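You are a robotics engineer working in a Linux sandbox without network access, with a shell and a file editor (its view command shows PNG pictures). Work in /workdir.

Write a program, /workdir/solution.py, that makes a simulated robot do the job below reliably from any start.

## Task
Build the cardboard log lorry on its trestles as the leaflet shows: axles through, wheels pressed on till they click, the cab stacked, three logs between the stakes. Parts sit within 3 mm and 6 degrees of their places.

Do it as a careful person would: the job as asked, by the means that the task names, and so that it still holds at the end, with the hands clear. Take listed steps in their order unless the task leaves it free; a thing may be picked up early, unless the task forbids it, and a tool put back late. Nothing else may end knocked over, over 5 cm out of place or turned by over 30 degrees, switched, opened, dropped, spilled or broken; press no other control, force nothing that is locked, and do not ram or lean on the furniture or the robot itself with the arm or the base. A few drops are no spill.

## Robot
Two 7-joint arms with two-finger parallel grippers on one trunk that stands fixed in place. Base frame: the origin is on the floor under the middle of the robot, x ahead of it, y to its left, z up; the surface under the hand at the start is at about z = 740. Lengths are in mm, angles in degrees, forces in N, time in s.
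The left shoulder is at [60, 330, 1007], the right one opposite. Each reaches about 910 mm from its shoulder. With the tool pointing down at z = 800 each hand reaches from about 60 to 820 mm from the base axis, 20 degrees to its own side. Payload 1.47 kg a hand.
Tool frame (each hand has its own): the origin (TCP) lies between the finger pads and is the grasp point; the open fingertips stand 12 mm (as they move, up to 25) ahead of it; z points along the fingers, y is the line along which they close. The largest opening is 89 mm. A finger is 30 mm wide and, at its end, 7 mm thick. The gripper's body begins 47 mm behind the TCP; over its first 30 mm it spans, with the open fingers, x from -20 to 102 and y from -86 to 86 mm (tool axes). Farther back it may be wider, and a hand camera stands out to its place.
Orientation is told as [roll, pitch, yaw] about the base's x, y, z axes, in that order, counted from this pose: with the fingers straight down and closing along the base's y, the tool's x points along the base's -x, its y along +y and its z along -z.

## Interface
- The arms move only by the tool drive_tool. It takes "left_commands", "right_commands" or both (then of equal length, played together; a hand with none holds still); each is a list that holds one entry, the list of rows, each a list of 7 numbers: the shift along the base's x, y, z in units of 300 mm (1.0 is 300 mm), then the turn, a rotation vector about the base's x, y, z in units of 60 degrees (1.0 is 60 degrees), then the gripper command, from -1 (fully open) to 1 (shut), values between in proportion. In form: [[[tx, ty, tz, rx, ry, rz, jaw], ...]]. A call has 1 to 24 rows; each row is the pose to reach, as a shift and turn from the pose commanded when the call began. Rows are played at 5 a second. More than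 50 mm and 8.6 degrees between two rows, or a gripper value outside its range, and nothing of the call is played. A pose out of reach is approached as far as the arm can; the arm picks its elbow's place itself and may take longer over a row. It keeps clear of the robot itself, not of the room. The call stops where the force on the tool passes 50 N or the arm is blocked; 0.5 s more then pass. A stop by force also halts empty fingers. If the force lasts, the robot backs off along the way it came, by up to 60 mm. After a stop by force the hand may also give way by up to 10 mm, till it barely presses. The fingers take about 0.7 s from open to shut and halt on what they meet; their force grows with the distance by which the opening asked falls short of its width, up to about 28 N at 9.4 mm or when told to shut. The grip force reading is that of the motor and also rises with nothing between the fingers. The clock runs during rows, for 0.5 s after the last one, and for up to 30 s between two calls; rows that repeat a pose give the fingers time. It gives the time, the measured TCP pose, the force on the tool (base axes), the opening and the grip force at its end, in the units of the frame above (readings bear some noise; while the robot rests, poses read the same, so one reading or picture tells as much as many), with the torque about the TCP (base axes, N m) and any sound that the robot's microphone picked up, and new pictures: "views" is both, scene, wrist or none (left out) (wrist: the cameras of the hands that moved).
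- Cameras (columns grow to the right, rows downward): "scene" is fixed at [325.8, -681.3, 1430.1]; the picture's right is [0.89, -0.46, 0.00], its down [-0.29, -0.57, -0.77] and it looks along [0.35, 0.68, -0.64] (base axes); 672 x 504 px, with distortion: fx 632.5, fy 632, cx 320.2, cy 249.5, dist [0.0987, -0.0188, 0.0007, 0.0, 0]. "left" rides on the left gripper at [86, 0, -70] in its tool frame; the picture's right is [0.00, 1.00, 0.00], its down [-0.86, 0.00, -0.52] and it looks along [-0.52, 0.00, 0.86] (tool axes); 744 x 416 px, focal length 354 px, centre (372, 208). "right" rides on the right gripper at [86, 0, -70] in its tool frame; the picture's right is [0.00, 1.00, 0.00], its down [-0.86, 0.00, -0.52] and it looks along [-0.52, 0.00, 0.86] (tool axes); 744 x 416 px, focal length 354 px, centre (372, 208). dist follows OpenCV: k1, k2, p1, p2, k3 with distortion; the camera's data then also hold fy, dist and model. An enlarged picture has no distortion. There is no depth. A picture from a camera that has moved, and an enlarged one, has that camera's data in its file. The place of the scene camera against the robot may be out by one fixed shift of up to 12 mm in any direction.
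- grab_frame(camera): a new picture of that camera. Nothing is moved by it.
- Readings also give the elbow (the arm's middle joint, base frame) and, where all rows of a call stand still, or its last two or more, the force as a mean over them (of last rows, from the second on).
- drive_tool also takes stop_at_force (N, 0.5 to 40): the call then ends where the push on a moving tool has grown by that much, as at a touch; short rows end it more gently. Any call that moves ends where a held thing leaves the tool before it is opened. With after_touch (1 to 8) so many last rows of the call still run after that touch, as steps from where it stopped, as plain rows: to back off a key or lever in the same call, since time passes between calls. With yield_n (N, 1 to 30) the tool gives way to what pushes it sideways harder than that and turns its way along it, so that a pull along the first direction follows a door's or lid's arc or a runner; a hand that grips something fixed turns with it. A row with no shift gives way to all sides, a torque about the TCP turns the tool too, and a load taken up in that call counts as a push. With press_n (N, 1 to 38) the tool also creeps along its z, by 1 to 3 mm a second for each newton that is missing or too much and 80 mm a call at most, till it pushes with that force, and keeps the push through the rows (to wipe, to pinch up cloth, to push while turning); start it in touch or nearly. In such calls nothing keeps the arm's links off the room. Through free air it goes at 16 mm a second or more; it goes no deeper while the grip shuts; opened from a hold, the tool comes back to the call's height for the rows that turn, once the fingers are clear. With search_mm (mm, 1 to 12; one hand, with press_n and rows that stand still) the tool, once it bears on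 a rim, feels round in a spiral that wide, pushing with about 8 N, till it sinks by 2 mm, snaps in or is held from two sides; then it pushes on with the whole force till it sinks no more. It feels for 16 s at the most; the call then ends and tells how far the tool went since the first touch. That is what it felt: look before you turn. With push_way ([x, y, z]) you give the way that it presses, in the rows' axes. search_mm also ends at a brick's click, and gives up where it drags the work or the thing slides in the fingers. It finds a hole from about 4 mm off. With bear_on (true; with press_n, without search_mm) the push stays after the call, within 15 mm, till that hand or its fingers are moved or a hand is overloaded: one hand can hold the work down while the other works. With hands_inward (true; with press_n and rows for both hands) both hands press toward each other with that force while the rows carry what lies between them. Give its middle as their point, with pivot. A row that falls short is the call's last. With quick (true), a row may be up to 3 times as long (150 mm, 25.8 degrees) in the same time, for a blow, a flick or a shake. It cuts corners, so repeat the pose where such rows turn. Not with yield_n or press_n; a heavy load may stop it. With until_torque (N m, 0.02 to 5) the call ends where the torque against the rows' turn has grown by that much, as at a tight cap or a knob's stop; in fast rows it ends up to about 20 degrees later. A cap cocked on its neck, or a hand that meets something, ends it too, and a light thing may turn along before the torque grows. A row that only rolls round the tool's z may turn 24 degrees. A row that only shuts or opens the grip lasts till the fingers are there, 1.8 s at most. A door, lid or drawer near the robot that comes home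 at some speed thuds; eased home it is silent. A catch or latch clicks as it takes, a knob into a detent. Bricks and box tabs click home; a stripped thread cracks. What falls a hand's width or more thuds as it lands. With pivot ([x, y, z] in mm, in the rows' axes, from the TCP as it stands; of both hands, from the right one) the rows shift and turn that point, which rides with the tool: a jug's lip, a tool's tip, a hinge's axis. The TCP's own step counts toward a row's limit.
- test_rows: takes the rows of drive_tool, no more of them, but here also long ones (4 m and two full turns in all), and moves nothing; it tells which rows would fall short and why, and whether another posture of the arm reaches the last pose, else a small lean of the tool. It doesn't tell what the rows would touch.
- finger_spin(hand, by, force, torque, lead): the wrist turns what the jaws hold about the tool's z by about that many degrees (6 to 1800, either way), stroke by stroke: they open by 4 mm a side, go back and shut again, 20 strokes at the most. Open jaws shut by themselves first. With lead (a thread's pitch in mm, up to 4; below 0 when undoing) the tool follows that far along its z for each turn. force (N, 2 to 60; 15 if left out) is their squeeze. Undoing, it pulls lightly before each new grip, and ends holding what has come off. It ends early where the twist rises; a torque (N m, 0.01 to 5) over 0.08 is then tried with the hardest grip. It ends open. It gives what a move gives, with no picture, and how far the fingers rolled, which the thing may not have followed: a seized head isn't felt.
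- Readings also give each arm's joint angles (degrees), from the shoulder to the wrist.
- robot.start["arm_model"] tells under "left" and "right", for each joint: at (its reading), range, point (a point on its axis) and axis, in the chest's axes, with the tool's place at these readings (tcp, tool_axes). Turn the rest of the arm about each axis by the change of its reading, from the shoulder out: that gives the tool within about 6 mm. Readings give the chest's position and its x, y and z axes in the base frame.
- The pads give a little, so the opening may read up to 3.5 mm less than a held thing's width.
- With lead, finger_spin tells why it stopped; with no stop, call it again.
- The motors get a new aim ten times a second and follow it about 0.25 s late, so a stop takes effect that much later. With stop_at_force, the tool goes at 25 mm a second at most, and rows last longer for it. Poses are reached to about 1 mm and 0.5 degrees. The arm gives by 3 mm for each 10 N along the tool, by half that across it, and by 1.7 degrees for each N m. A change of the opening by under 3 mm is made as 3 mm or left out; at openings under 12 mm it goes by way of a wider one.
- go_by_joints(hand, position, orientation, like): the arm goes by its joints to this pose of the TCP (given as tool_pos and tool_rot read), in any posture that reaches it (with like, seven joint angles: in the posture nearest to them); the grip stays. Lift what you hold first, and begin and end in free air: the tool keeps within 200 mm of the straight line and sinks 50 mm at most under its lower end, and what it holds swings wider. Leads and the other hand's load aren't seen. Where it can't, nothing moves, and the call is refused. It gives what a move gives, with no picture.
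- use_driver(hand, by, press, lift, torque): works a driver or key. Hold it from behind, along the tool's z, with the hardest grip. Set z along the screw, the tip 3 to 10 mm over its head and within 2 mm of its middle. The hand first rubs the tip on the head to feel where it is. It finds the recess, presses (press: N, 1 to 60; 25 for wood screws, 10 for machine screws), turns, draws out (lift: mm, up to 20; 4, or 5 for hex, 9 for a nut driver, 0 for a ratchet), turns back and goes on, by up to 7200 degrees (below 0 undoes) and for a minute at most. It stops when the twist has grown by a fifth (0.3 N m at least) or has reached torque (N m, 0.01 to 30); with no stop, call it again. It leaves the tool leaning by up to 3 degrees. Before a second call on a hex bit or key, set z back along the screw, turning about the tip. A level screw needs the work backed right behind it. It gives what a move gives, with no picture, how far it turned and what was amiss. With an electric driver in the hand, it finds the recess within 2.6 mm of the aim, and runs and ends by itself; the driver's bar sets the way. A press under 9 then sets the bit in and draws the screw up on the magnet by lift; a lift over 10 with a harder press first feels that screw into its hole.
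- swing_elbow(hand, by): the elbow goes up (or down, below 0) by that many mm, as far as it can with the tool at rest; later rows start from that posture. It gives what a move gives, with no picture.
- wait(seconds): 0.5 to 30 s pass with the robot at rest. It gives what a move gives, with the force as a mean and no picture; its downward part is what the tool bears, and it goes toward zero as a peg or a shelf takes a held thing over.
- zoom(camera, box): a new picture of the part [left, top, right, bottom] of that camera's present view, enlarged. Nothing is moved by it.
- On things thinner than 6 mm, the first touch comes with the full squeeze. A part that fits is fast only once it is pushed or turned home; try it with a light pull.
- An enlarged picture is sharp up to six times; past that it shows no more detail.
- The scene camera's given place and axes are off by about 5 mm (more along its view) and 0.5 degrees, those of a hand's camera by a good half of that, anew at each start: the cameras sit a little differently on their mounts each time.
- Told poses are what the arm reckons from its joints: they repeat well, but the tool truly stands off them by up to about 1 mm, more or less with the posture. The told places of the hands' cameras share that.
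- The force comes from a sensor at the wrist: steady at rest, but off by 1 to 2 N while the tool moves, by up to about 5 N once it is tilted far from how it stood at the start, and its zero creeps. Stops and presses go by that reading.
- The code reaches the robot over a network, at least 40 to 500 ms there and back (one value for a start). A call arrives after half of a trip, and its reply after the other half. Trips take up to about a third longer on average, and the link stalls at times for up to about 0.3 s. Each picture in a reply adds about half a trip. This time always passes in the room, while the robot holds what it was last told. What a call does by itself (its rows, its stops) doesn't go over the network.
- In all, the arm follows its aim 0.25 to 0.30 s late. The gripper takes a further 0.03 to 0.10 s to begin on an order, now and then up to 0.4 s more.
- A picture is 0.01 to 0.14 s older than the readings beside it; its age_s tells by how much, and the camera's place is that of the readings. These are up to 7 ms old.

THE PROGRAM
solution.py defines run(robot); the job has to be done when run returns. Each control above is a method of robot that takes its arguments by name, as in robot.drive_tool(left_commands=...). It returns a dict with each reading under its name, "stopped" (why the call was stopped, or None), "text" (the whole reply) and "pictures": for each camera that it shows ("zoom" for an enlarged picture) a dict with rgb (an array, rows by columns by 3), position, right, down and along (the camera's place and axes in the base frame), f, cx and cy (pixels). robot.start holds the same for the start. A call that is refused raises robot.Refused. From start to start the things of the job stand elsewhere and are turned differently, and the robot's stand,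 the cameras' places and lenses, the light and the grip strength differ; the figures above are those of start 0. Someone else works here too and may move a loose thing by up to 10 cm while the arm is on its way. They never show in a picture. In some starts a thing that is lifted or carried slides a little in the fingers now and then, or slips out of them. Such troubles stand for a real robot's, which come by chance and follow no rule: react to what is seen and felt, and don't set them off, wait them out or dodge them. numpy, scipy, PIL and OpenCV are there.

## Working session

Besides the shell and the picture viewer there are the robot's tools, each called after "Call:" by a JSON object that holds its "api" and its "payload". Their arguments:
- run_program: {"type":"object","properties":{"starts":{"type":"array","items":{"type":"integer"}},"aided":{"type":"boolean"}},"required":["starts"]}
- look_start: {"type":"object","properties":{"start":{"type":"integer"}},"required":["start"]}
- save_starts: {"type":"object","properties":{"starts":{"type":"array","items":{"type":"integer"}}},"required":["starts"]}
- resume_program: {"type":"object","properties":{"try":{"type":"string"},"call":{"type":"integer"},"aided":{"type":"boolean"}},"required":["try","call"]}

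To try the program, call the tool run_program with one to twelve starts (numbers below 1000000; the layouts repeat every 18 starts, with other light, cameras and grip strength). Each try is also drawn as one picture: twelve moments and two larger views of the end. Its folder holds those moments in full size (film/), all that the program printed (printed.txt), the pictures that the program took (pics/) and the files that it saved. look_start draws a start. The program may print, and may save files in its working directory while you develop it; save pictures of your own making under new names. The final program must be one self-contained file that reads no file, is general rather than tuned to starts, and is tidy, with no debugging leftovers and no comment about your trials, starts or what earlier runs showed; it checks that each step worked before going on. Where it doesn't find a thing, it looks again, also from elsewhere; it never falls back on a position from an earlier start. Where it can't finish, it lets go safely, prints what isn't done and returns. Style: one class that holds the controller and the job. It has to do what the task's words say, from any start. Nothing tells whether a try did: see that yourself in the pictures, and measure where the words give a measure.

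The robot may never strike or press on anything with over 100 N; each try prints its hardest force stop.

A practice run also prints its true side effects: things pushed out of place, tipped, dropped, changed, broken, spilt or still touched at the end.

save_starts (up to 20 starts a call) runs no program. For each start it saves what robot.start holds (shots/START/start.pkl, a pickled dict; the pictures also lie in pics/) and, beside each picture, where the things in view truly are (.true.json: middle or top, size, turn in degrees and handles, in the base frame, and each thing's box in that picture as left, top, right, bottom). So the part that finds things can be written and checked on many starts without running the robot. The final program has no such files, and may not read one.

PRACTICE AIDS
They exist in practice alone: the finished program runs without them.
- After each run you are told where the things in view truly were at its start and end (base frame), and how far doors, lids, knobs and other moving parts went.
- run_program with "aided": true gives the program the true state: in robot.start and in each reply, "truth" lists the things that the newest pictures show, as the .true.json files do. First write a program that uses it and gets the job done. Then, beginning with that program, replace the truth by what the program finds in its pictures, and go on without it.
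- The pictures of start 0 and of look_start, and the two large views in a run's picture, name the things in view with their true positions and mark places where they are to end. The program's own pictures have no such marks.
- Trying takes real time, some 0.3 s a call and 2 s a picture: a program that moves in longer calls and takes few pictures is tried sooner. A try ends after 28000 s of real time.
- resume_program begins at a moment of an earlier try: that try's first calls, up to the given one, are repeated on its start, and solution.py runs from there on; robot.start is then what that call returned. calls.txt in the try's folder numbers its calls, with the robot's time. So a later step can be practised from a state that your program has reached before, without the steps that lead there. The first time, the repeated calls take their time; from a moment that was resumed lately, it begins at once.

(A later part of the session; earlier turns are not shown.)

```bash
cd /workdir/dev; cat c_ctrl.py
```

```text
class LorryBuilder:
    """The controller of both arms, and the job."""

    def __init__(self, robot):
        self.robot = robot
        self.reply = robot.start
        self.aim = {hand: self.told(hand) for hand in SIDE}           # commanded tool poses, base frame
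        self.gap = dict.fromkeys(SIDE, WIDE_OPEN)                     # commanded openings
        self.load = dict.fromkeys(SIDE)                               # what each hand holds, and how
        self.mount, self.world = {}, {}                               # camera on the tool; mat in the base frame
        self.chassis, self.parts, self.holders = None, [], []
        self.handled = set()                                          # kinds that may have left their holders
        self.doubted, self.balked = [], np.zeros((0, 4, 4))           # places and tool poses where picks failed
        self.seats, self.clicks = leaflet_steps(), 0

    # ------------------------------------------------------------------------------------------ readings

    def told(self, hand):
        """The tool's pose in the base frame, as the arm tells it."""
        frame = pose(self.reply[hand + "_tool_pos"])
        frame[:3, :3] = Rotation.from_euler("xyz", self.reply[hand + "_tool_rot"], degrees=True).as_matrix()
        return frame @ DOWN

    def tool(self, hand):
        return inv(self.world[hand]) @ self.told(hand)

    def aimed(self, hand):
        return inv(self.world[hand]) @ self.aim[hand]

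    def opening(self, hand):
        return self.reply[hand + "_grip_width"]

    def force(self, hand):
        return np.array(self.reply[hand + "_contact_force"]) @ self.world[hand][:3, :3]

    def holds(self, hand):
        """Whether the fingers still bear on their load."""
        load = self.load[hand]
        return self.reply[hand + "_grasp_force"] > 0.4 * load.force and self.opening(hand) > load.opening - 2.5

    # ------------------------------------------------------------------------------------------ room

    def things(self, *without):
        """The boxes of the chassis and of all parts at rest."""
        known = [part for part in [self.chassis] + self.parts if part is not None and part.state != "held"]
        return [solid for part in known if all(part is not other for other in without)
                for solid in part_boxes(part.kind, part.pose)]

    def obstacles(self, *without):
        return self.things(*without) + self.holders + SURROUNDINGS

    def hand_and_load(self, hand, tool):
        load = self.load[hand]
        carried = part_boxes(load.part.kind, tool @ inv(load.grasp)) if load else []
        return hand_boxes(tool, max(self.opening(hand), self.gap[hand])) + carried

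    def loose(self, *kinds):
        return [part for part in self.parts if part.state == "loose" and part.kind in kinds]

    # ------------------------------------------------------------------------------------------ moving

    def wrist(self, hand, tool):
        """For a tool pose: the last joint's angle from its end stop, and how far the arm is stretched."""
        tool = self.world[hand] @ tool
        arm = apply(tool, -WRIST[0] * Z) - SHOULDERS[hand]
        along = arm @ tool[:3, 2]
        stretch = np.hypot(norm(arm - along * tool[:3, 2]) - WRIST[1], along)
        return SIDE[hand] * (yaw_and_lean(tool)[0] - heading(arm)) % 360, stretch

    def reaches(self, hand, tool):
        twist, stretch = self.wrist(hand, tool)
        return 15 < twist < 345 and 210 < stretch < 630 and angle(tool[:3, 2], -Z) < 66

    def drive(self, paths, **options):
        """Play a path of tool poses for each hand named. Tells whether the call ran to its end."""
        commands = {}
        for hand, path in paths.items():
            start, jaw = self.aim[hand], float(np.clip(1 - 2 * self.gap[hand] / WIDE_OPEN, -1, 1))
            rows = [self.world[hand] @ row for row in path]
            commands[hand + "_commands"] = [[[*map(float, (row[:3, 3] - start[:3, 3]) / 300),
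                                              *map(float, turn_of(row @ inv(start)) / 60), jaw] for row in rows]]
        self.reply = self.robot.drive_tool(**commands, **options)
        self.clicks += any(sound in str(self.reply.get("heard")) for sound in ("snap", "click"))
        if self.reply["stopped"]:
            self.aim = {hand: self.told(hand) for hand in SIDE}
        else:
            self.aim.update({hand: self.world[hand] @ path[-1] for hand, path in paths.items()})
        return not self.reply["stopped"]

    def path(self, hand, stops, pace=40.0):
        """Rows from the commanded pose through the stops; the wrist turns the way that its joint allows."""
        rows = [self.aimed(hand)]
        twist = self.wrist(hand, rows[0])[0]
        twist += 360 * np.round((self.reply[hand + "_joint angles"][6] + 180 - twist) / 360)
        for end in stops:
            start = rows[-1]
            (yaw, lean), (end_yaw, end_lean) = yaw_and_lean(start), yaw_and_lean(end)
            turn, way = (end_yaw - yaw + 180) % 360 - 180, (end - start)[:3, 3]
            if abs(turn) > 5 or norm(way[:2]) > 60:
                end_twist = self.wrist(hand, end)[0]
                turn += 360 * np.round((SIDE[hand] * (end_twist - twist) - turn) / 360)
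                twist = end_twist
            count = int(np.ceil(max(norm(way) / pace, np.hypot(turn, norm(end_lean - lean)) / 7.5, 1)))
            rows += [tool_at(start[:3, 3] + way * k, yaw + turn * k, lean + (end_lean - lean) * k)
                     for k in np.arange(1, count + 1) / count]
        return rows[1:]

    def move(self, hand, *stops, pace=40.0, **options):
        rows = self.path(hand, stops, pace)
        return all(self.drive({hand: rows[k:k + 24]}, **options) for k in range(0, len(rows), 24))

    def lag(self, hand):
        return (self.aimed(hand) - self.tool(hand))[:3, 3]

    def steer(self, hand, goal, **options):
        """Move to the goal, allowing for how far the arm stands off its aim."""
        return self.move(hand, moved(goal, self.lag(hand)), **options)

    def back_off(self, hand, *shifts, pace=12.0):
        """Move by these shifts, one after the other."""
        return self.move(hand, *(moved(self.aimed(hand), by) for by in np.cumsum(shifts, axis=0)), pace=pace)

    def grip(self, hand, opening):
        self.gap[hand] = opening
        self.drive({hand: [self.aimed(hand)]})

    def route(self, hand, goal):
        """The stops of a clear way to the goal: straight, or else up, over and down."""
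        start = self.aimed(hand)
        cloud, boxes = skin(self.hand_and_load(hand, np.eye(4))), self.obstacles()

        def clear(rows):
            return all(gaps(apply(row, cloud), boxes).min() > 14 for row in rows)

        if clear([start] + self.path(hand, [goal], 15)):
            return [goal]
        for height in np.arange(max(start[2, 3], goal[2, 3]), 330, 20):
            stops = [moved(end, (height - end[2, 3]) * Z) for end in (start, goal)]
            if clear([row for row in self.path(hand, stops, 15) if row[2, 3] > height - 0.1]):
                return stops + [goal]
        return [moved(end, (330 - end[2, 3]) * Z) for end in (start, goal)] + [goal]

    def travel(self, hand, goal, then=()):
        """Go through free air to the goal; the other hand makes way for that and for the poses `then`."""
        for attempt in range(3):
            if attempt == 2 and then:
                self.park(OTHER[hand])
                self.park(hand)
            stops = self.route(hand, goal)
            cloud = skin(self.hand_and_load(hand, np.eye(4)))
            other = self.hand_and_load(OTHER[hand], self.tool(OTHER[hand]))
            if any(gaps(apply(row, cloud), other).min() < 25 for row in self.path(hand, stops) + list(then)):
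                self.park(OTHER[hand])
            self.move(hand, *stops)
            if norm(self.lag(hand)) > 1.6 or norm(turn_of(self.aim[hand] @ inv(self.told(hand)))) > 1:
                self.aim[hand] = self.told(hand)
            if self.load[hand] and not self.holds(hand):
                return False
            miss = inv(goal) @ self.tool(hand)
            if norm(miss[:3, 3]) < 3 and norm(turn_of(miss)) < 2:
                return True
        return False

    def winding(self, hand):
        """How far the upper arm is rolled from having the elbow on top; much of it brings joints to their stops."""
        return abs(self.reply[hand + "_joint angles"][2])

    def park(self, hand):
        """Put the hand out of the way, with its elbow on top."""
        self.move(hand, *self.route(hand, tool_at((-90, SIDE[hand] * 310, 200), SIDE[hand] * 80)))
        if self.winding(hand) > 20 and self.tool(hand)[2, 3] > 190:
            joints = self.reply[hand + "_joint angles"]
            with suppress(self.robot.Refused):
                self.reply = self.robot.go_by_joints(hand=hand, position=(self.told(hand)[:3, 3] + 20 * Z).tolist(),
                                                     orientation=self.reply[hand + "_tool_rot"],
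                                                     like=[0, 0, 0, joints[3], 0, 80, joints[6]])
        self.aim[hand] = self.told(hand)

    # ------------------------------------------------------------------------------------------ looking

    @staticmethod
    def told_camera(picture):
        frame = pose(picture["position"])
        frame[:3, :3] = Rotation.from_matrix(np.array([picture[k] for k in ("right", "down", "along")]).T).as_matrix()
        return frame

    @staticmethod
    def view_of(picture, camera, blockers=()):
        return SimpleNamespace(rgb=picture["rgb"].astype(np.float32), pose=camera, f=picture["f"], range=np.inf,
                               colours=None, centre=np.array([picture["cx"], picture["cy"]]), blockers=list(blockers))

    def blockers(self, hand):
        return (finger_boxes(self.tool(hand), self.opening(hand), 1.0)
                + hand_boxes(self.tool(OTHER[hand]), self.opening(OTHER[hand]), 1.0))

    def look(self, hand, doubt=1.5):
        """A picture from the hand, located on the grid; this also corrects where the arm reckons the mat."""
        picture = self.robot.grab_frame(camera=hand)["pictures"][hand]
        view = self.view_of(picture, self.tool(hand) @ self.mount[hand], self.blockers(hand) + self.things())
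        view.hand, view.colours = hand, colours_of(view.rgb)
        if locate(view, doubt):
            self.world[hand] = self.told(hand) @ self.mount[hand] @ inv(view.pose)
        view.blockers = self.blockers(hand)
        return view

    def zoom(self, view, points, margin):
        """An enlarged picture of those points, from where the view was taken."""
        points = points[in_picture(view, points)]
        if len(points) == 0:
            return view
        pixels, depth = project(view, points)
        size = np.array(view.rgb.shape[1::-1], float)
        low, high = pixels.min(axis=0), pixels.max(axis=0)
        share = max(((high - low + 2 * margin * view.f / depth.mean()) / size).max(), 1 / 6)
        if share > 0.7:
            return view
        half = size / 2 * share
        middle = np.clip((low + high) / 2, half, size - half)
        reply = self.robot.zoom(camera=view.hand, box=[float(v) for v in (*(middle - half), *(middle + half))])
        return self.view_of(reply["pictures"]["zoom"], view.pose, view.blockers)

    def close_ups(self, views, part, margin=6.0):
        """Enlarged pictures of the part; the cameras must still be where the views were taken."""
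        return [self.zoom(view, visible_outline(view, part.kind, part.pose, self.things(part))[0], margin) for view in views]

    def find_mat(self):
        """Place the mat roughly from the first pictures; with too little of it in them, look from higher up."""
        guess = pose((560, 0, TABLE_TOP + MAT_THICKNESS))
        self.world = dict.fromkeys(SIDE, guess)
        pictures = list(self.robot.start["pictures"].values())
        for hand in SIDE:
            self.mount[hand] = inv(self.told(hand)) @ self.told_camera(self.robot.start["pictures"][hand])
        for attempt in range(3):
            views = [self.view_of(picture, inv(guess) @ self.told_camera(picture)) for picture in pictures]
            place, score = mat_place(views, 240, np.arange(-45, 45.1, 1.5))
            if score > 0.6:
                self.world = dict.fromkeys(SIDE, guess @ place)
                return
            for hand in SIDE:
                self.move(hand, tool_at((-200 + 80 * attempt, SIDE[hand] * 250, 400), SIDE[hand] * 15))
                pictures.append(self.robot.grab_frame(camera=hand)["pictures"][hand])
        raise RuntimeError("the mat was not found")

    def round_about(self, hand, centre, yaws):
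        """Tool poses from which the camera looks at the place from several sides, drawn in to the arm's reach."""
        inward = unit((apply(inv(self.world[hand]), SHOULDERS[hand]) - [*centre[:2], 0]) * [1, 1, 0])
        for yaw in yaws:
            ideal = tool_at((*centre[:2], 185), SIDE[hand] * yaw) @ pose(95 * X)
            tools = [moved(ideal, k * inward, np.cross(inward, Z) * max(k, 0) / 8) for k in (0, 15, -20, 30, -40, 45, 60, 90, -80)]
            yield from [tool for tool in tools if self.reaches(hand, tool)][:1]

    def calibrate(self, hand):
        """Look over the hand's half of the mat, and find from that how its camera truly sits on it."""
        told_mount, samples, views = self.mount[hand], [], []
        for tool, doubt in zip(self.round_about(hand, (-10, SIDE[hand] * 190), (15, 65, 160, 255)), (8, 4, 3, 3)):
            self.travel(hand, tool)
            views.append(self.look(hand, doubt))
            samples.append((self.told(hand), views[-1].pose))
            world = self.world[hand]

            def misfit(x):
                mat, mount = moved(world, x[:3], x[3:6]), moved(told_mount, x[6:9], x[9:])
                errors = [inv(told) @ mat @ camera @ inv(mount) for told, camera in samples]
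                return np.concatenate([np.r_[error[:3, 3] / 0.4, turn_of(error) / 0.08] for error in errors]
                                      + [x[6:9] / 4, x[9:] / 0.4, [(mat[2, 3] - TABLE_TOP - MAT_THICKNESS) / 0.8]])

            x = least_squares(misfit, np.zeros(12)).x
            self.mount[hand] = moved(told_mount, x[6:9], x[9:])
            self.world[hand] = self.told(hand) @ self.mount[hand] @ inv(views[-1].pose)
        self.mount[hand] = moved(self.mount[hand], -jaw_middle(views, self.mount[hand], self.opening(hand)) * Y)
        self.world[hand] = self.told(hand) @ self.mount[hand] @ inv(views[-1].pose)
        return views

    # ------------------------------------------------------------------------------------------ finding parts

    def take_stock(self, views):
        """Forget the loose parts that are no longer where they were, and find those that are missing."""
        if self.missing("chassis"):
            for frame in find(views, "chassis", 1, []):
                self.chassis = SimpleNamespace(kind="chassis", pose=frame, state="fitted")
        for part in self.loose(*KIT):
            (score,), points = likeness(views, part.kind, part.pose, np.zeros((1, 3)), 1.5, self.things(part))
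            if points > 120 and score < 0.4:
                self.forget(part)
        for kind in filter(self.missing, KIT):
            supports = self.things() + self.holders if kind in self.handled else []
            for frame in find(views, kind, self.missing(kind), self.things(), supports, self.doubted):
                if kind == "wheel" and frame[1, 1] > frame[2, 1]:      # the face toward the chassis is the inner one
                    frame = frame @ HALF_TURN
                self.parts.append(SimpleNamespace(kind=kind, pose=frame, home=frame, state="loose"))
                if kind not in self.handled:
                    self.holders += holder_boxes(kind, frame)

    def missing(self, kind):
        if kind == "chassis":
            return self.chassis is None
        return KIT[kind] - sum(part.kind == kind for part in self.parts)

    def forget(self, part):
        self.parts = [other for other in self.parts if other is not part]

    def look_round(self, hand, centre):
        """Views of a place from four sides."""
        self.gap[hand], views = WIDE_OPEN, []
        self.park(OTHER[hand])
        for tool in self.round_about(hand, centre, (35, 110, 185, 260)):
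            self.travel(hand, tool)
            views.append(self.look(hand))
        return views

    def search(self, kind, near):
        """Look for a missing part: round the place given, then over both halves of the mat and its middle."""
        side = np.sign(near[1]) or 1.0
        for centre in (np.clip(near[:2], (-60, -250), (40, 250)), (-10, side * 200), (-10, -side * 200), (0, 0)):
            self.take_stock(self.look_round("left" if centre[1] > 0 else "right", centre))
            if not self.missing(kind):
                return

    def survey(self):
        self.find_mat()
        views = []
        if self.winding("left") > 20:
            self.park("left")
        for hand in SIDE:
            self.park(OTHER[hand])
            views += self.calibrate(hand)
        self.take_stock(views)
        if self.missing("chassis"):
            self.search("chassis", np.zeros(3))
        if self.missing("chassis"):
            raise RuntimeError("the chassis was not found")

    def refit(self, views, part, spread):
        """Fit a part at rest to the views. Tells whether it is there."""
        found, share, count = fit(views, part.kind, part.pose, spread, others=self.things(part), reaches=(3, 2, 1.2, 0.7, 0.5))
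        if share < 0.5 or count < 15:
            return False
        part.pose = found
        return True

    def refit_chassis(self, views):
        """Follow the chassis, which can slide across its trestles, with all that sits on it. Tells whether it was seen."""
        before, best = self.chassis.pose, (None, 0.5)
        others = [solid for part in self.parts for solid in part_boxes(part.kind, part.pose)]
        for across in (0, -5, 5, -10, 10):
            guess = pose(before[:3, 3] * [1, 1, 0] + across * Y, heading(before[:3, 0]) * Z)
            found, share, count = fit(views, "chassis", guess, (1, 2, 0.2, 0.15, 0.15, 1), others=others,
                                      reaches=(4, 3, 2, 1.2, 0.7, 0.5))
            if share > best[1] and count > 40:
                best = (found, share)
            if best[1] > 0.72:
                break
        if best[0] is None:
            return False
        for part in [self.chassis] + self.parts:
            if part.state == "fitted":
                part.pose = best[0] @ inv(before) @ part.pose
        return True

    def vantage(self, hand, kind, frame, poses, near, marks, vain):
        """A tool pose like `near` from which this hand sees the marks and a part that the other hand holds.

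        It is clear of the other hand at all of its `poses`, and unlike those that were tried in `vain`.
        """
        holder, target = OTHER[hand], apply(frame, centre_of(kind))
        taken = [hand_boxes(tool, self.opening(holder)) for tool in poses]
        cloud, things, obstacles = skin(hand_boxes(np.eye(4), WIDE_OPEN)), self.things(), self.obstacles()
        across = np.eye(3) - np.outer(frame[:3, 1], frame[:3, 1]) * (kind in ("axle", *RODS))
        first = unit(across @ (apply(poses[0], self.mount[holder][:3, 3]) - target))
        best = (-np.inf, None)
        for yaw, slope, distance in lattice(np.arange(0, 360, 10), (28, 40, 52), (250, 330)):
            ahead = apply(pose(turn=yaw * Z), X)
            eye = target + distance * (np.sin(np.radians(slope)) * Z - np.cos(np.radians(slope)) * ahead)
            tool = tool_at(eye, yaw, (52 - slope) * np.cross(ahead, Z)) @ pose(-self.mount[hand][:3, 3])
            if (SIDE[hand] * (eye - target)[1] < 50 or not self.reaches(hand, tool) or hidden(marks, eye, things).any()
                    or any(norm((tool - other)[:3, 3]) < 90 for other in vain)):
                continue
            points = apply(frame, outline(kind, apply(inv(frame), eye))[:, :3])
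            in_sight = np.sum(~hidden(points, eye, taken[0] + things))
            score = (np.log(1 + in_sight * norm(np.cross(first, unit(across @ (eye - target))))) - distance / 1000
                     - norm((tool - near)[:3, 3]) / 1500 - abs(self.wrist(hand, tool)[0] - self.wrist(hand, near)[0]) / 400)
            if score > best[0]:
                points = apply(tool, cloud)
                if gaps(points, sum(taken, [])).min() > 45 and gaps(points, obstacles).min() > 25:
                    best = (score, tool)
        return best[1]

    def measure(self, hand):
        """Find with both cameras how the load sits in the fingers. Returns the views if that succeeds."""
        load = self.load[hand]
        part, views = load.part, [self.look(each) for each in SIDE]
        tool = self.tool(hand)
        part.pose = tool @ inv(load.grasp)
        squash = max(1 - self.opening(hand) / load.width, 0) * (part.kind in ("wheel", "axle"))
        found, share, count = fit_held(self.close_ups(views, part, 12), part.kind, part.pose, tool, self.things(), squash)
        if share < (0.5 if part.kind == "wheel" else 0.68) or count < 35:
            return None
        part.pose, load.grasp = found, inv(found) @ tool
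        return views if self.refit_chassis(views) else None
```

```bash
cd /workdir/dev; sed -n 1,380p a_geom.py
```

```text
"""Build the cardboard log lorry on its trestles.

All places are in the frame of the cutting mat: origin in the middle of its top, x along its short
side (away from the robot), z up. Every hand picture is located on the mat's printed grid, and parts
are located by fitting their outlines to the pictures. Poses are 4 x 4 matrices; mm, degrees, N.
"""
from contextlib import suppress
from types import SimpleNamespace

import cv2
import numpy as np
from scipy.ndimage import gaussian_filter1d, maximum_filter
from scipy.optimize import least_squares
from scipy.spatial.transform import Rotation

X, Y, Z = np.eye(3)
DOWN = np.diag([-1.0, 1.0, -1.0, 1.0])
HALF_TURN = np.diag([-1.0, -1.0, 1.0, 1.0])
SIDE = {"left": 1, "right": -1}
OTHER = {"left": "right", "right": "left"}

SHOULDERS = {"left": np.array([60.0, 330.0, 1007.0]), "right": np.array([60.0, -330.0, 1007.0])}
WRIST = (247.0, 76.0)          # the wrist's centre: behind the TCP, and beside the tool's axis
GIVE = 0.3                     # the least by which an arm gives way, mm per N
WIDE_OPEN = 89.0
TOUCH, FIRM = 4.0, 8.0         # forces at which careful moves stop
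HARDEST_PRESS = 38.0
AWKWARD = 70.0                 # the cost of a plan beyond which other ways are looked for
HOVER = 12.0                   # how far before the lorry a part is sighted in
# Where a part that meets a rim is tried next: distance from the first aim, and direction.
PECKS = [(0, 0)] + [(1.2, turn) for turn in (0, 180, 90, 270)] + [(2.1, turn) for turn in (45, 225, 135, 315, 0, 180, 90, 270)]

TABLE_TOP, MAT_THICKNESS, MAT_HALF, GRID = 740.0, 8.0, np.array([150.0, 350.0]), 20.0
STAND_TOP = 12.5

# The chassis' origin lies at mat level under its middle, with x toward the lorry's rear.
DECK_TOP, DECK_HALF = 44.8, (100.0, 30.0)
BORE_X, BORE_Z = (-62.0, 62.0), 23.75
DOWEL_X, DOWEL_Y, DOWEL_TOP = -52.0, 14.0, 95.8
SOCKETS, SOCKET_DEPTH = [(4.0, 23.8), (72.0, 23.8), (4.0, -23.8), (72.0, -23.8)], 12.0
LOG_X = 38.0
# Wheels and axles have their origin in the wheel's middle and their outer face toward +y.
TYRE, WHEEL_HALF, HUB, HUB_FACE, WHEEL_Y = 21.9, 8.7, 11.0, 9.05, 39.6
SHOULDER, AXLE_TIP, AXLE_SAG = 70.2, 87.0, 0.95          # its own wheel tips an axle in the bore by that angle
# Cab blocks have their origin on the underside between the holes: front, rear, half width, height.
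BLOCKS = {"bonnet": (-46.0, 22.0, 28.0, 22.4), "window": (-20.0, 20.0, 26.0, 20.2), "roof": (-22.0, 22.0, 28.0, 9.0)}
# Stakes and logs have their origin in the middle and lie along y: radius, half length.
RODS = {"stake": (3.0, 25.0), "log": (10.0, 55.0)}
KIT = {"bonnet": 1, "roof": 1, "window": 1, "log": 3, "axle": 2, "wheel": 2, "stake": 4}
# By how much the fingers are told to close under a part's width.
SQUEEZE = {"bonnet": 5.0, "window": 5.0, "roof": 5.0, "log": 3.5, "stake": 10.0, "wheel": 15.0, "axle": 15.0}

# The kit's colours in a picture that is balanced on the mat.
TEAL, SHADE, BLUE, RED, WOOD, BROWN, WHITE, BLACK, YELLOW = range(9)
PALETTE = np.array([(60, 135, 140), (28, 60, 66), (54, 91, 110), (190, 65, 60), (180, 168, 116), (135, 112, 76),
                    (216, 240, 226), (38, 43, 46), (130, 130, 40)], np.float32)
MAIN_COLOUR = {"chassis": WOOD, "bonnet": RED, "window": WOOD, "roof": WHITE, "log": BROWN, "stake": WOOD,
               "wheel": BLACK, "axle": BLACK}
# What an outline looks like: a change of colour, the rim of a dark hole, a thin light line.
EDGE, HOLE, LINE = range(3)


# ---------------------------------------------------------------------------------------------- poses

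def pose(place=(0, 0, 0), turn=(0, 0, 0)):
    """The pose with that origin and rotation vector."""
    out = np.eye(4)
    out[:3, :3] = cv2.Rodrigues(np.radians(np.array(turn, float)))[0]
    out[:3, 3] = place
    return out


def inv(frame):
    return np.linalg.inv(frame)


def apply(frame, points):
    return np.asarray(points, float) @ frame[:3, :3].T + frame[:3, 3]


def turn_of(frame):
    return Rotation.from_matrix(frame[:3, :3]).as_rotvec(degrees=True)


def heading(vector):
    return np.degrees(np.arctan2(vector[1], vector[0]))


def norm(vectors):
    return np.linalg.norm(vectors, axis=-1)


def unit(vectors):
    return vectors / np.maximum(norm(vectors), 1e-9)[..., None]


def angle(a, b):
    return np.degrees(np.arccos(np.clip(unit(a) @ unit(b), -1, 1)))


def swing(a, b):
    """The shortest rotation vector that takes direction a to direction b."""
    return unit(np.cross(a, b)) * angle(a, b)


def moved(frame, shift=(0, 0, 0), turn=(0, 0, 0)):
    """The frame, shifted and turned about its own origin; both are given in the outer axes."""
    out = pose(turn=turn) @ frame
    out[:3, 3] = frame[:3, 3] + shift
    return out


def tool_at(place, yaw=0.0, lean=(0, 0, 0)):
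    """The tool pointing down at that place, yawed and then leant by a rotation vector."""
    return pose(place, lean) @ pose(turn=yaw * Z) @ DOWN


def yaw_and_lean(tool):
    lean = swing(-Z, tool[:3, 2])
    return heading((pose(turn=-lean) @ tool @ DOWN)[:3, 0]), lean


def fingertip(opening):
    """How far the fingertips stand ahead of the TCP; the linkage carries them forward as they shut."""
    return np.sqrt(55.0 ** 2 - ((opening - 18.0) / 2) ** 2) - 29.8


def lattice(*axes):
    return np.stack(np.meshgrid(*axes, indexing="ij"), axis=-1).reshape(-1, len(axes))


# ---------------------------------------------------------------------------------------------- solids
# A box is (pose, low corner, high corner).

def box(frame, low, high):
    return frame, np.minimum(low, high).astype(float), np.maximum(low, high).astype(float)


def part_boxes(kind, frame):
    if kind == "chassis":
        return ([box(frame, (-DECK_HALF[0], -DECK_HALF[1], 32), (*DECK_HALF, DECK_TOP))]
                + [box(frame, (x - 9, -DECK_HALF[1], 14), (x + 9, DECK_HALF[1], 32)) for x in BORE_X]
                + [box(frame, (s * 18, -35, 0), (s * 33, 35, 38)) for s in (-1, 1)]
                + [box(frame, (DOWEL_X - 3, s * DOWEL_Y - 3, DECK_TOP), (DOWEL_X + 3, s * DOWEL_Y + 3, DOWEL_TOP))
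                   for s in (-1, 1)])
    if kind in BLOCKS:
        front, rear, half, height = BLOCKS[kind]
        return [box(frame, (front, -half, 0), (rear, half, height))]
    if kind in RODS:
        radius, half = RODS[kind]
        return [box(frame, (-radius, -half, -radius), (radius, half, radius))]
    wheel = box(frame, (-TYRE, -WHEEL_HALF, -TYRE), (TYRE, WHEEL_HALF, TYRE))
    return [wheel, box(frame, (-4, -AXLE_TIP, -4), (4, 0, 4))] if kind == "axle" else [wheel]


def finger_boxes(tool, opening, margin=0.0):
    tip, gap = fingertip(opening), opening / 2
    return [box(tool, (-half - margin, s * (gap + inner - margin / 2), z0), (half + margin, s * (gap + outer + margin), z1 + margin))
            for s in (-1, 1)
            for inner, outer, z0, z1, half in ((0, 7.5, tip - 12, tip, 15), (0, 13, tip - 40, tip - 12, 15),
                                               (2, 30, tip - 70, tip - 40, 17))]


def hand_boxes(tool, opening, margin=0.0):
    """The fingers, the gripper's body, its camera, the box on its far side, and the wrist."""
    return finger_boxes(tool, opening, margin) + [
        box(tool, (-22, -86, -77), (22, 86, -47)), box(tool, (22, -50, -95), (102, 50, -47)),
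        box(tool, (-72, -30, -145), (0, 30, -95)), box(tool, (-46, -60, -300), (46, 60, -77))]


def skin(boxes):
    """Points all over the boxes, closer together on small ones."""
    clouds = []
    for frame, low, high in boxes:
        spacing = np.clip(np.sort(high - low)[1] / 3.5, 4, 25)
        points = lattice(*(np.linspace(a, b, int(np.ceil((b - a) / spacing)) + 1) for a, b in zip(low, high)))
        clouds.append(apply(frame, points[((points == low) | (points == high)).any(axis=1)]))
    return np.vstack(clouds)


def distances(points, boxes):
    """Each point's distance from the nearest box; below zero inside one."""
    out = np.full(points.shape[:-1], np.inf)
    for frame, low, high in boxes:
        beyond = abs((points - frame[:3, 3]) @ frame[:3, :3] - (low + high) / 2) - (high - low) / 2
        out = np.minimum(out, norm(np.maximum(beyond, 0)) + np.minimum(beyond.max(axis=-1), 0))
    return out


def gaps(points, boxes):
    """For each box, its distance from the nearest point; far ones are only estimated."""
    middle, out = points.mean(axis=0), []
    radius = norm(points - middle).max()
    for solid in boxes:
        rough = distances(middle, [solid]) - radius
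        out.append(rough if rough > 50 else distances(points, [solid]).min())
    return np.array(out)


def hidden(points, eye, boxes):
    """Which points have one of the boxes between them and the eye."""
    if not boxes:
        return np.zeros(len(points), bool)
    frames, low, high = (np.array(column) for column in zip(*boxes))
    start = (eye - frames[:, None, :3, 3]) @ frames[:, :3, :3]
    way = (points - eye) @ frames[:, :3, :3]
    way[abs(way) < 1e-9] = 1e-9
    a, b = (low[:, None] - start) / way, (high[:, None] - start) / way
    enter, leave = np.minimum(a, b).max(axis=2), np.maximum(a, b).min(axis=2)
    return ((enter < leave) & (leave > 0) & (enter < 0.99)).any(axis=0)


def middle_of(kind):
    _, low, high = part_boxes(kind, np.eye(4))[0]
    return (low + high) / 2


def centre_of(kind):
    """Like `middle_of`, but for an axle the middle of its whole length."""
    return middle_of(kind) - (AXLE_TIP - WHEEL_HALF) / 2 * Y * (kind == "axle")


# The mat, the table, and the room behind the mat in which the leaflet leans.
SURROUNDINGS = [box(np.eye(4), (*-MAT_HALF, -50), (*MAT_HALF, 0)),
                box(np.eye(4), (-900, -900, -90), (900, 900, -MAT_THICKNESS)),
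                box(pose((MAT_HALF[0] + 55, 0, 0), 20 * Y), (0, -500, 0), (300, 500, 320))]


# ---------------------------------------------------------------------------------------------- outlines
# An outline is an array of rows: point (3), tangent (3), outward direction (3), look, colour inside.

def trace(points, tangents, outward, look, colour):
    return np.column_stack([*np.broadcast_arrays(points, tangents, outward), np.tile([look, colour], (len(points), 1))])


def line(start, end, outward, colour, count):
    start, end = np.array(start, float), np.array(end, float)
    return trace(np.linspace(start, end, count), unit(end - start), outward, EDGE, colour)


def ring(centre, axis, radius, colour, count, look=EDGE):
    steps = np.linspace(0, 2 * np.pi, count, endpoint=False)[:, None]
    across = np.cross(axis, X)
    radial, tangents = np.cos(steps) * X + np.sin(steps) * across, np.cos(steps) * across - np.sin(steps) * X
    return trace(centre + radius * radial, tangents, -radial if look == HOLE else radial, look, colour)


def flanks(start, end, radius, eye, colour, count):
    """The two sides of a cylinder as the eye sees them."""
    axis = unit(end - start)
    to_eye = eye - start - axis * ((eye - start) @ axis)
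    share = min(radius / max(norm(to_eye), 1e-9), 0.99)
    sides = [share * unit(to_eye) + s * np.sqrt(1 - share ** 2) * np.cross(axis, unit(to_eye)) for s in (-1, 1)]
    return np.vstack([line(start + radius * side, end + radius * side, side, colour, count) for side in sides])


def rod_end(centre, axis, radius, eye, colour, count, chamfer=(0.0, 0.0)):
    """The outer contour of a cylinder's end, or its whole face if that is chamfered; the axis points out of it."""
    to_eye = unit(eye - centre)
    if -axis @ to_eye * np.hypot(*chamfer) > chamfer[1]:
        rows = ring(centre - chamfer[1] * axis, axis, radius, colour, count)
    else:
        rows = ring(centre, axis, radius - chamfer[0], colour, count)
    if chamfer[0] and axis @ to_eye > 0.4:
        return rows
    away = rows[:, 6:9] @ unit(to_eye - axis * (axis @ to_eye)) * np.sign(axis @ to_eye)
    rows[:, 6:9] += axis
    return rows[away < (-0.6 if chamfer[0] else -0.2)]


def rim(x0, x1, half, z, colour, spacing):
    """A level rectangle without its rounded corners."""
    nx, ny = int((x1 - x0) / spacing), int(2 * half / spacing)
    return np.vstack([line((x0 + 4, s * half, z), (x1 - 4, s * half, z), s * Y, colour, nx) for s in (-1, 1)]
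                     + [line((x, 4 - half, z), (x, half - 4, z), s * X, colour, ny) for x, s in ((x0, -1), (x1, 1))])


def grid_outline():
    reach = MAT_HALF - 12
    rows = []
    for across, along in ((0, 1), (1, 0)):
        steps = np.arange(-MAT_HALF[along], MAT_HALF[along], 4.0) + 2
        for at in np.arange(GRID - MAT_HALF[across], reach[across], GRID):
            points = at * np.eye(3)[across] + steps[abs(steps) < reach[along], None] * np.eye(3)[along]
            clear = abs(points[:, along] % GRID - GRID / 2) > 1
            rows.append(trace(points[clear], np.eye(3)[along], np.eye(3)[across], LINE, TEAL))
    return np.vstack(rows)


GRID_OUTLINE = grid_outline()


def chassis_outline(eye):
    rows = [rim(-DECK_HALF[0], DECK_HALF[0], DECK_HALF[1], DECK_TOP, WOOD, 3.0)]
    rows += [ring(np.array([x, y, DECK_TOP]), Z, 3.1, WOOD, 16, HOLE) for x, y in SOCKETS]
    feet = [np.array([DOWEL_X, s * DOWEL_Y, DECK_TOP]) for s in (-1, 1)]
    return np.vstack(rows + [flanks(foot + 20 * Z, foot + 47 * Z, 3.0, eye, WOOD, 10) for foot in feet])


def block_outline(kind, eye):
    front, rear, half, height = BLOCKS[kind]
    rows = []
    for z, out in ((height, Z), (0.0, -Z)):
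        edges = rim(front, rear, half, z, MAIN_COLOUR[kind], 2.5)
        if (eye[2] - z) * out[2] > 0:
            rows += [edges] + [ring(np.array([0, s * DOWEL_Y, z]), Z, 3.3, MAIN_COLOUR[kind], 20, HOLE) for s in (-1, 1)]
        elif kind != "roof":
            edges = edges[(unit(eye - edges[:, :3]) * edges[:, 6:9]).sum(axis=1) > 0.2][::2]
            edges[:, 6:9], edges[:, 10] = out, BLUE if kind == "window" else RED
            rows.append(edges)
    return np.vstack(rows + [np.zeros((0, 11))])


def wheel_outline(kind, eye):
    rows = [flanks(-7 * Y, 7 * Y, TYRE - 0.4, eye, BLACK, 4)]
    rows += [rod_end(s * WHEEL_HALF * Y, s * Y, TYRE, eye, BLACK, 48) for s in (-1, 1)]
    face = np.sign(eye[1]) * HUB_FACE * Y
    if unit(eye - face)[1] * np.sign(eye[1]) > 0.1:
        rows.append(ring(face, Y, HUB, YELLOW, 36))
        if kind == "wheel":
            rows.append(ring(face, Y, 2.65, YELLOW, 12, HOLE))
    if kind == "axle":
        shaft = np.vstack([flanks(-(WHEEL_HALF + 8) * Y, (2 - SHOULDER) * Y, 4.0, eye, WOOD, 24),
                           flanks(-(SHOULDER + 3) * Y, (2.5 - AXLE_TIP) * Y, 2.5, eye, WOOD, 10),
                           rod_end(-AXLE_TIP * Y, -Y, 2.5, eye, WOOD, 24, (1.1, 1.7))])
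        rows.append(shaft[~hidden(shaft[:, :3], eye, part_boxes("wheel", np.eye(4)))])
    return np.vstack(rows)


def outline(kind, eye):
    """The edges of a part that an eye (given in the part's frame) can see."""
    if kind == "mat":
        return GRID_OUTLINE
    if kind == "chassis":
        return chassis_outline(eye)
    if kind in BLOCKS:
        return block_outline(kind, eye)
    if kind not in RODS:
        return wheel_outline(kind, eye)
    (radius, half), colour = RODS[kind], MAIN_COLOUR[kind]
    chamfer = (0.9, 1.7) if kind == "stake" else (0.0, 0.0)
    return np.vstack([flanks((3 - half) * Y, (half - 3) * Y, radius, eye, colour, 22)]
                     + [rod_end(s * half * Y, s * Y, radius, eye, colour, 24, chamfer) for s in (-1, 1)])


# ---------------------------------------------------------------------------------------------- pictures
# A view holds a picture (rgb, colours), its camera's pose, focal length (f) and centre, the distance up to
# which it is used (range), and the boxes of the hands (blockers).

def project(view, points):
    """Pixels and depths of points."""
    local = (np.asarray(points, float) - view.pose[:3, 3]) @ view.pose[:3, :3]
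    return local[..., :2] / np.maximum(local[..., 2:], 1.0) * view.f + view.centre, local[..., 2]


def sample(image, pixels, method=cv2.INTER_LINEAR):
    pixels = pixels.astype(np.float32)
    return cv2.remap(image, pixels[..., 0], pixels[..., 1], method, borderMode=cv2.BORDER_REPLICATE)


def in_picture(view, points, margin=3):
    pixels, depth = project(view, points)
    size = np.array(view.rgb.shape[1::-1])
    inside = (pixels > margin).all(axis=-1) & (pixels < size - 1 - margin).all(axis=-1)
    return inside & (depth > 20) & (norm(points - view.pose[:3, 3]) < view.range)


def is_mat(rgb):
    r, g, b = np.moveaxis(rgb, -1, 0)
    return (g > 1.2 * r) & (b > 1.2 * r) & (b < 1.3 * g) & (g > 35)


def colours_of(rgb):
    """The palette entry that is nearest to each pixel."""
    def features(values):
        r, g, b = np.moveaxis(np.log(values + 15), -1, 0)
        return np.stack([(g - r) / 0.05, (b - g) / 0.05, np.maximum(r, g) / 0.3], axis=-1)

    mat = is_mat(rgb)
    gain = PALETTE[TEAL] / np.median(rgb[mat], axis=0) if mat.sum() > 2000 else 1.0
```

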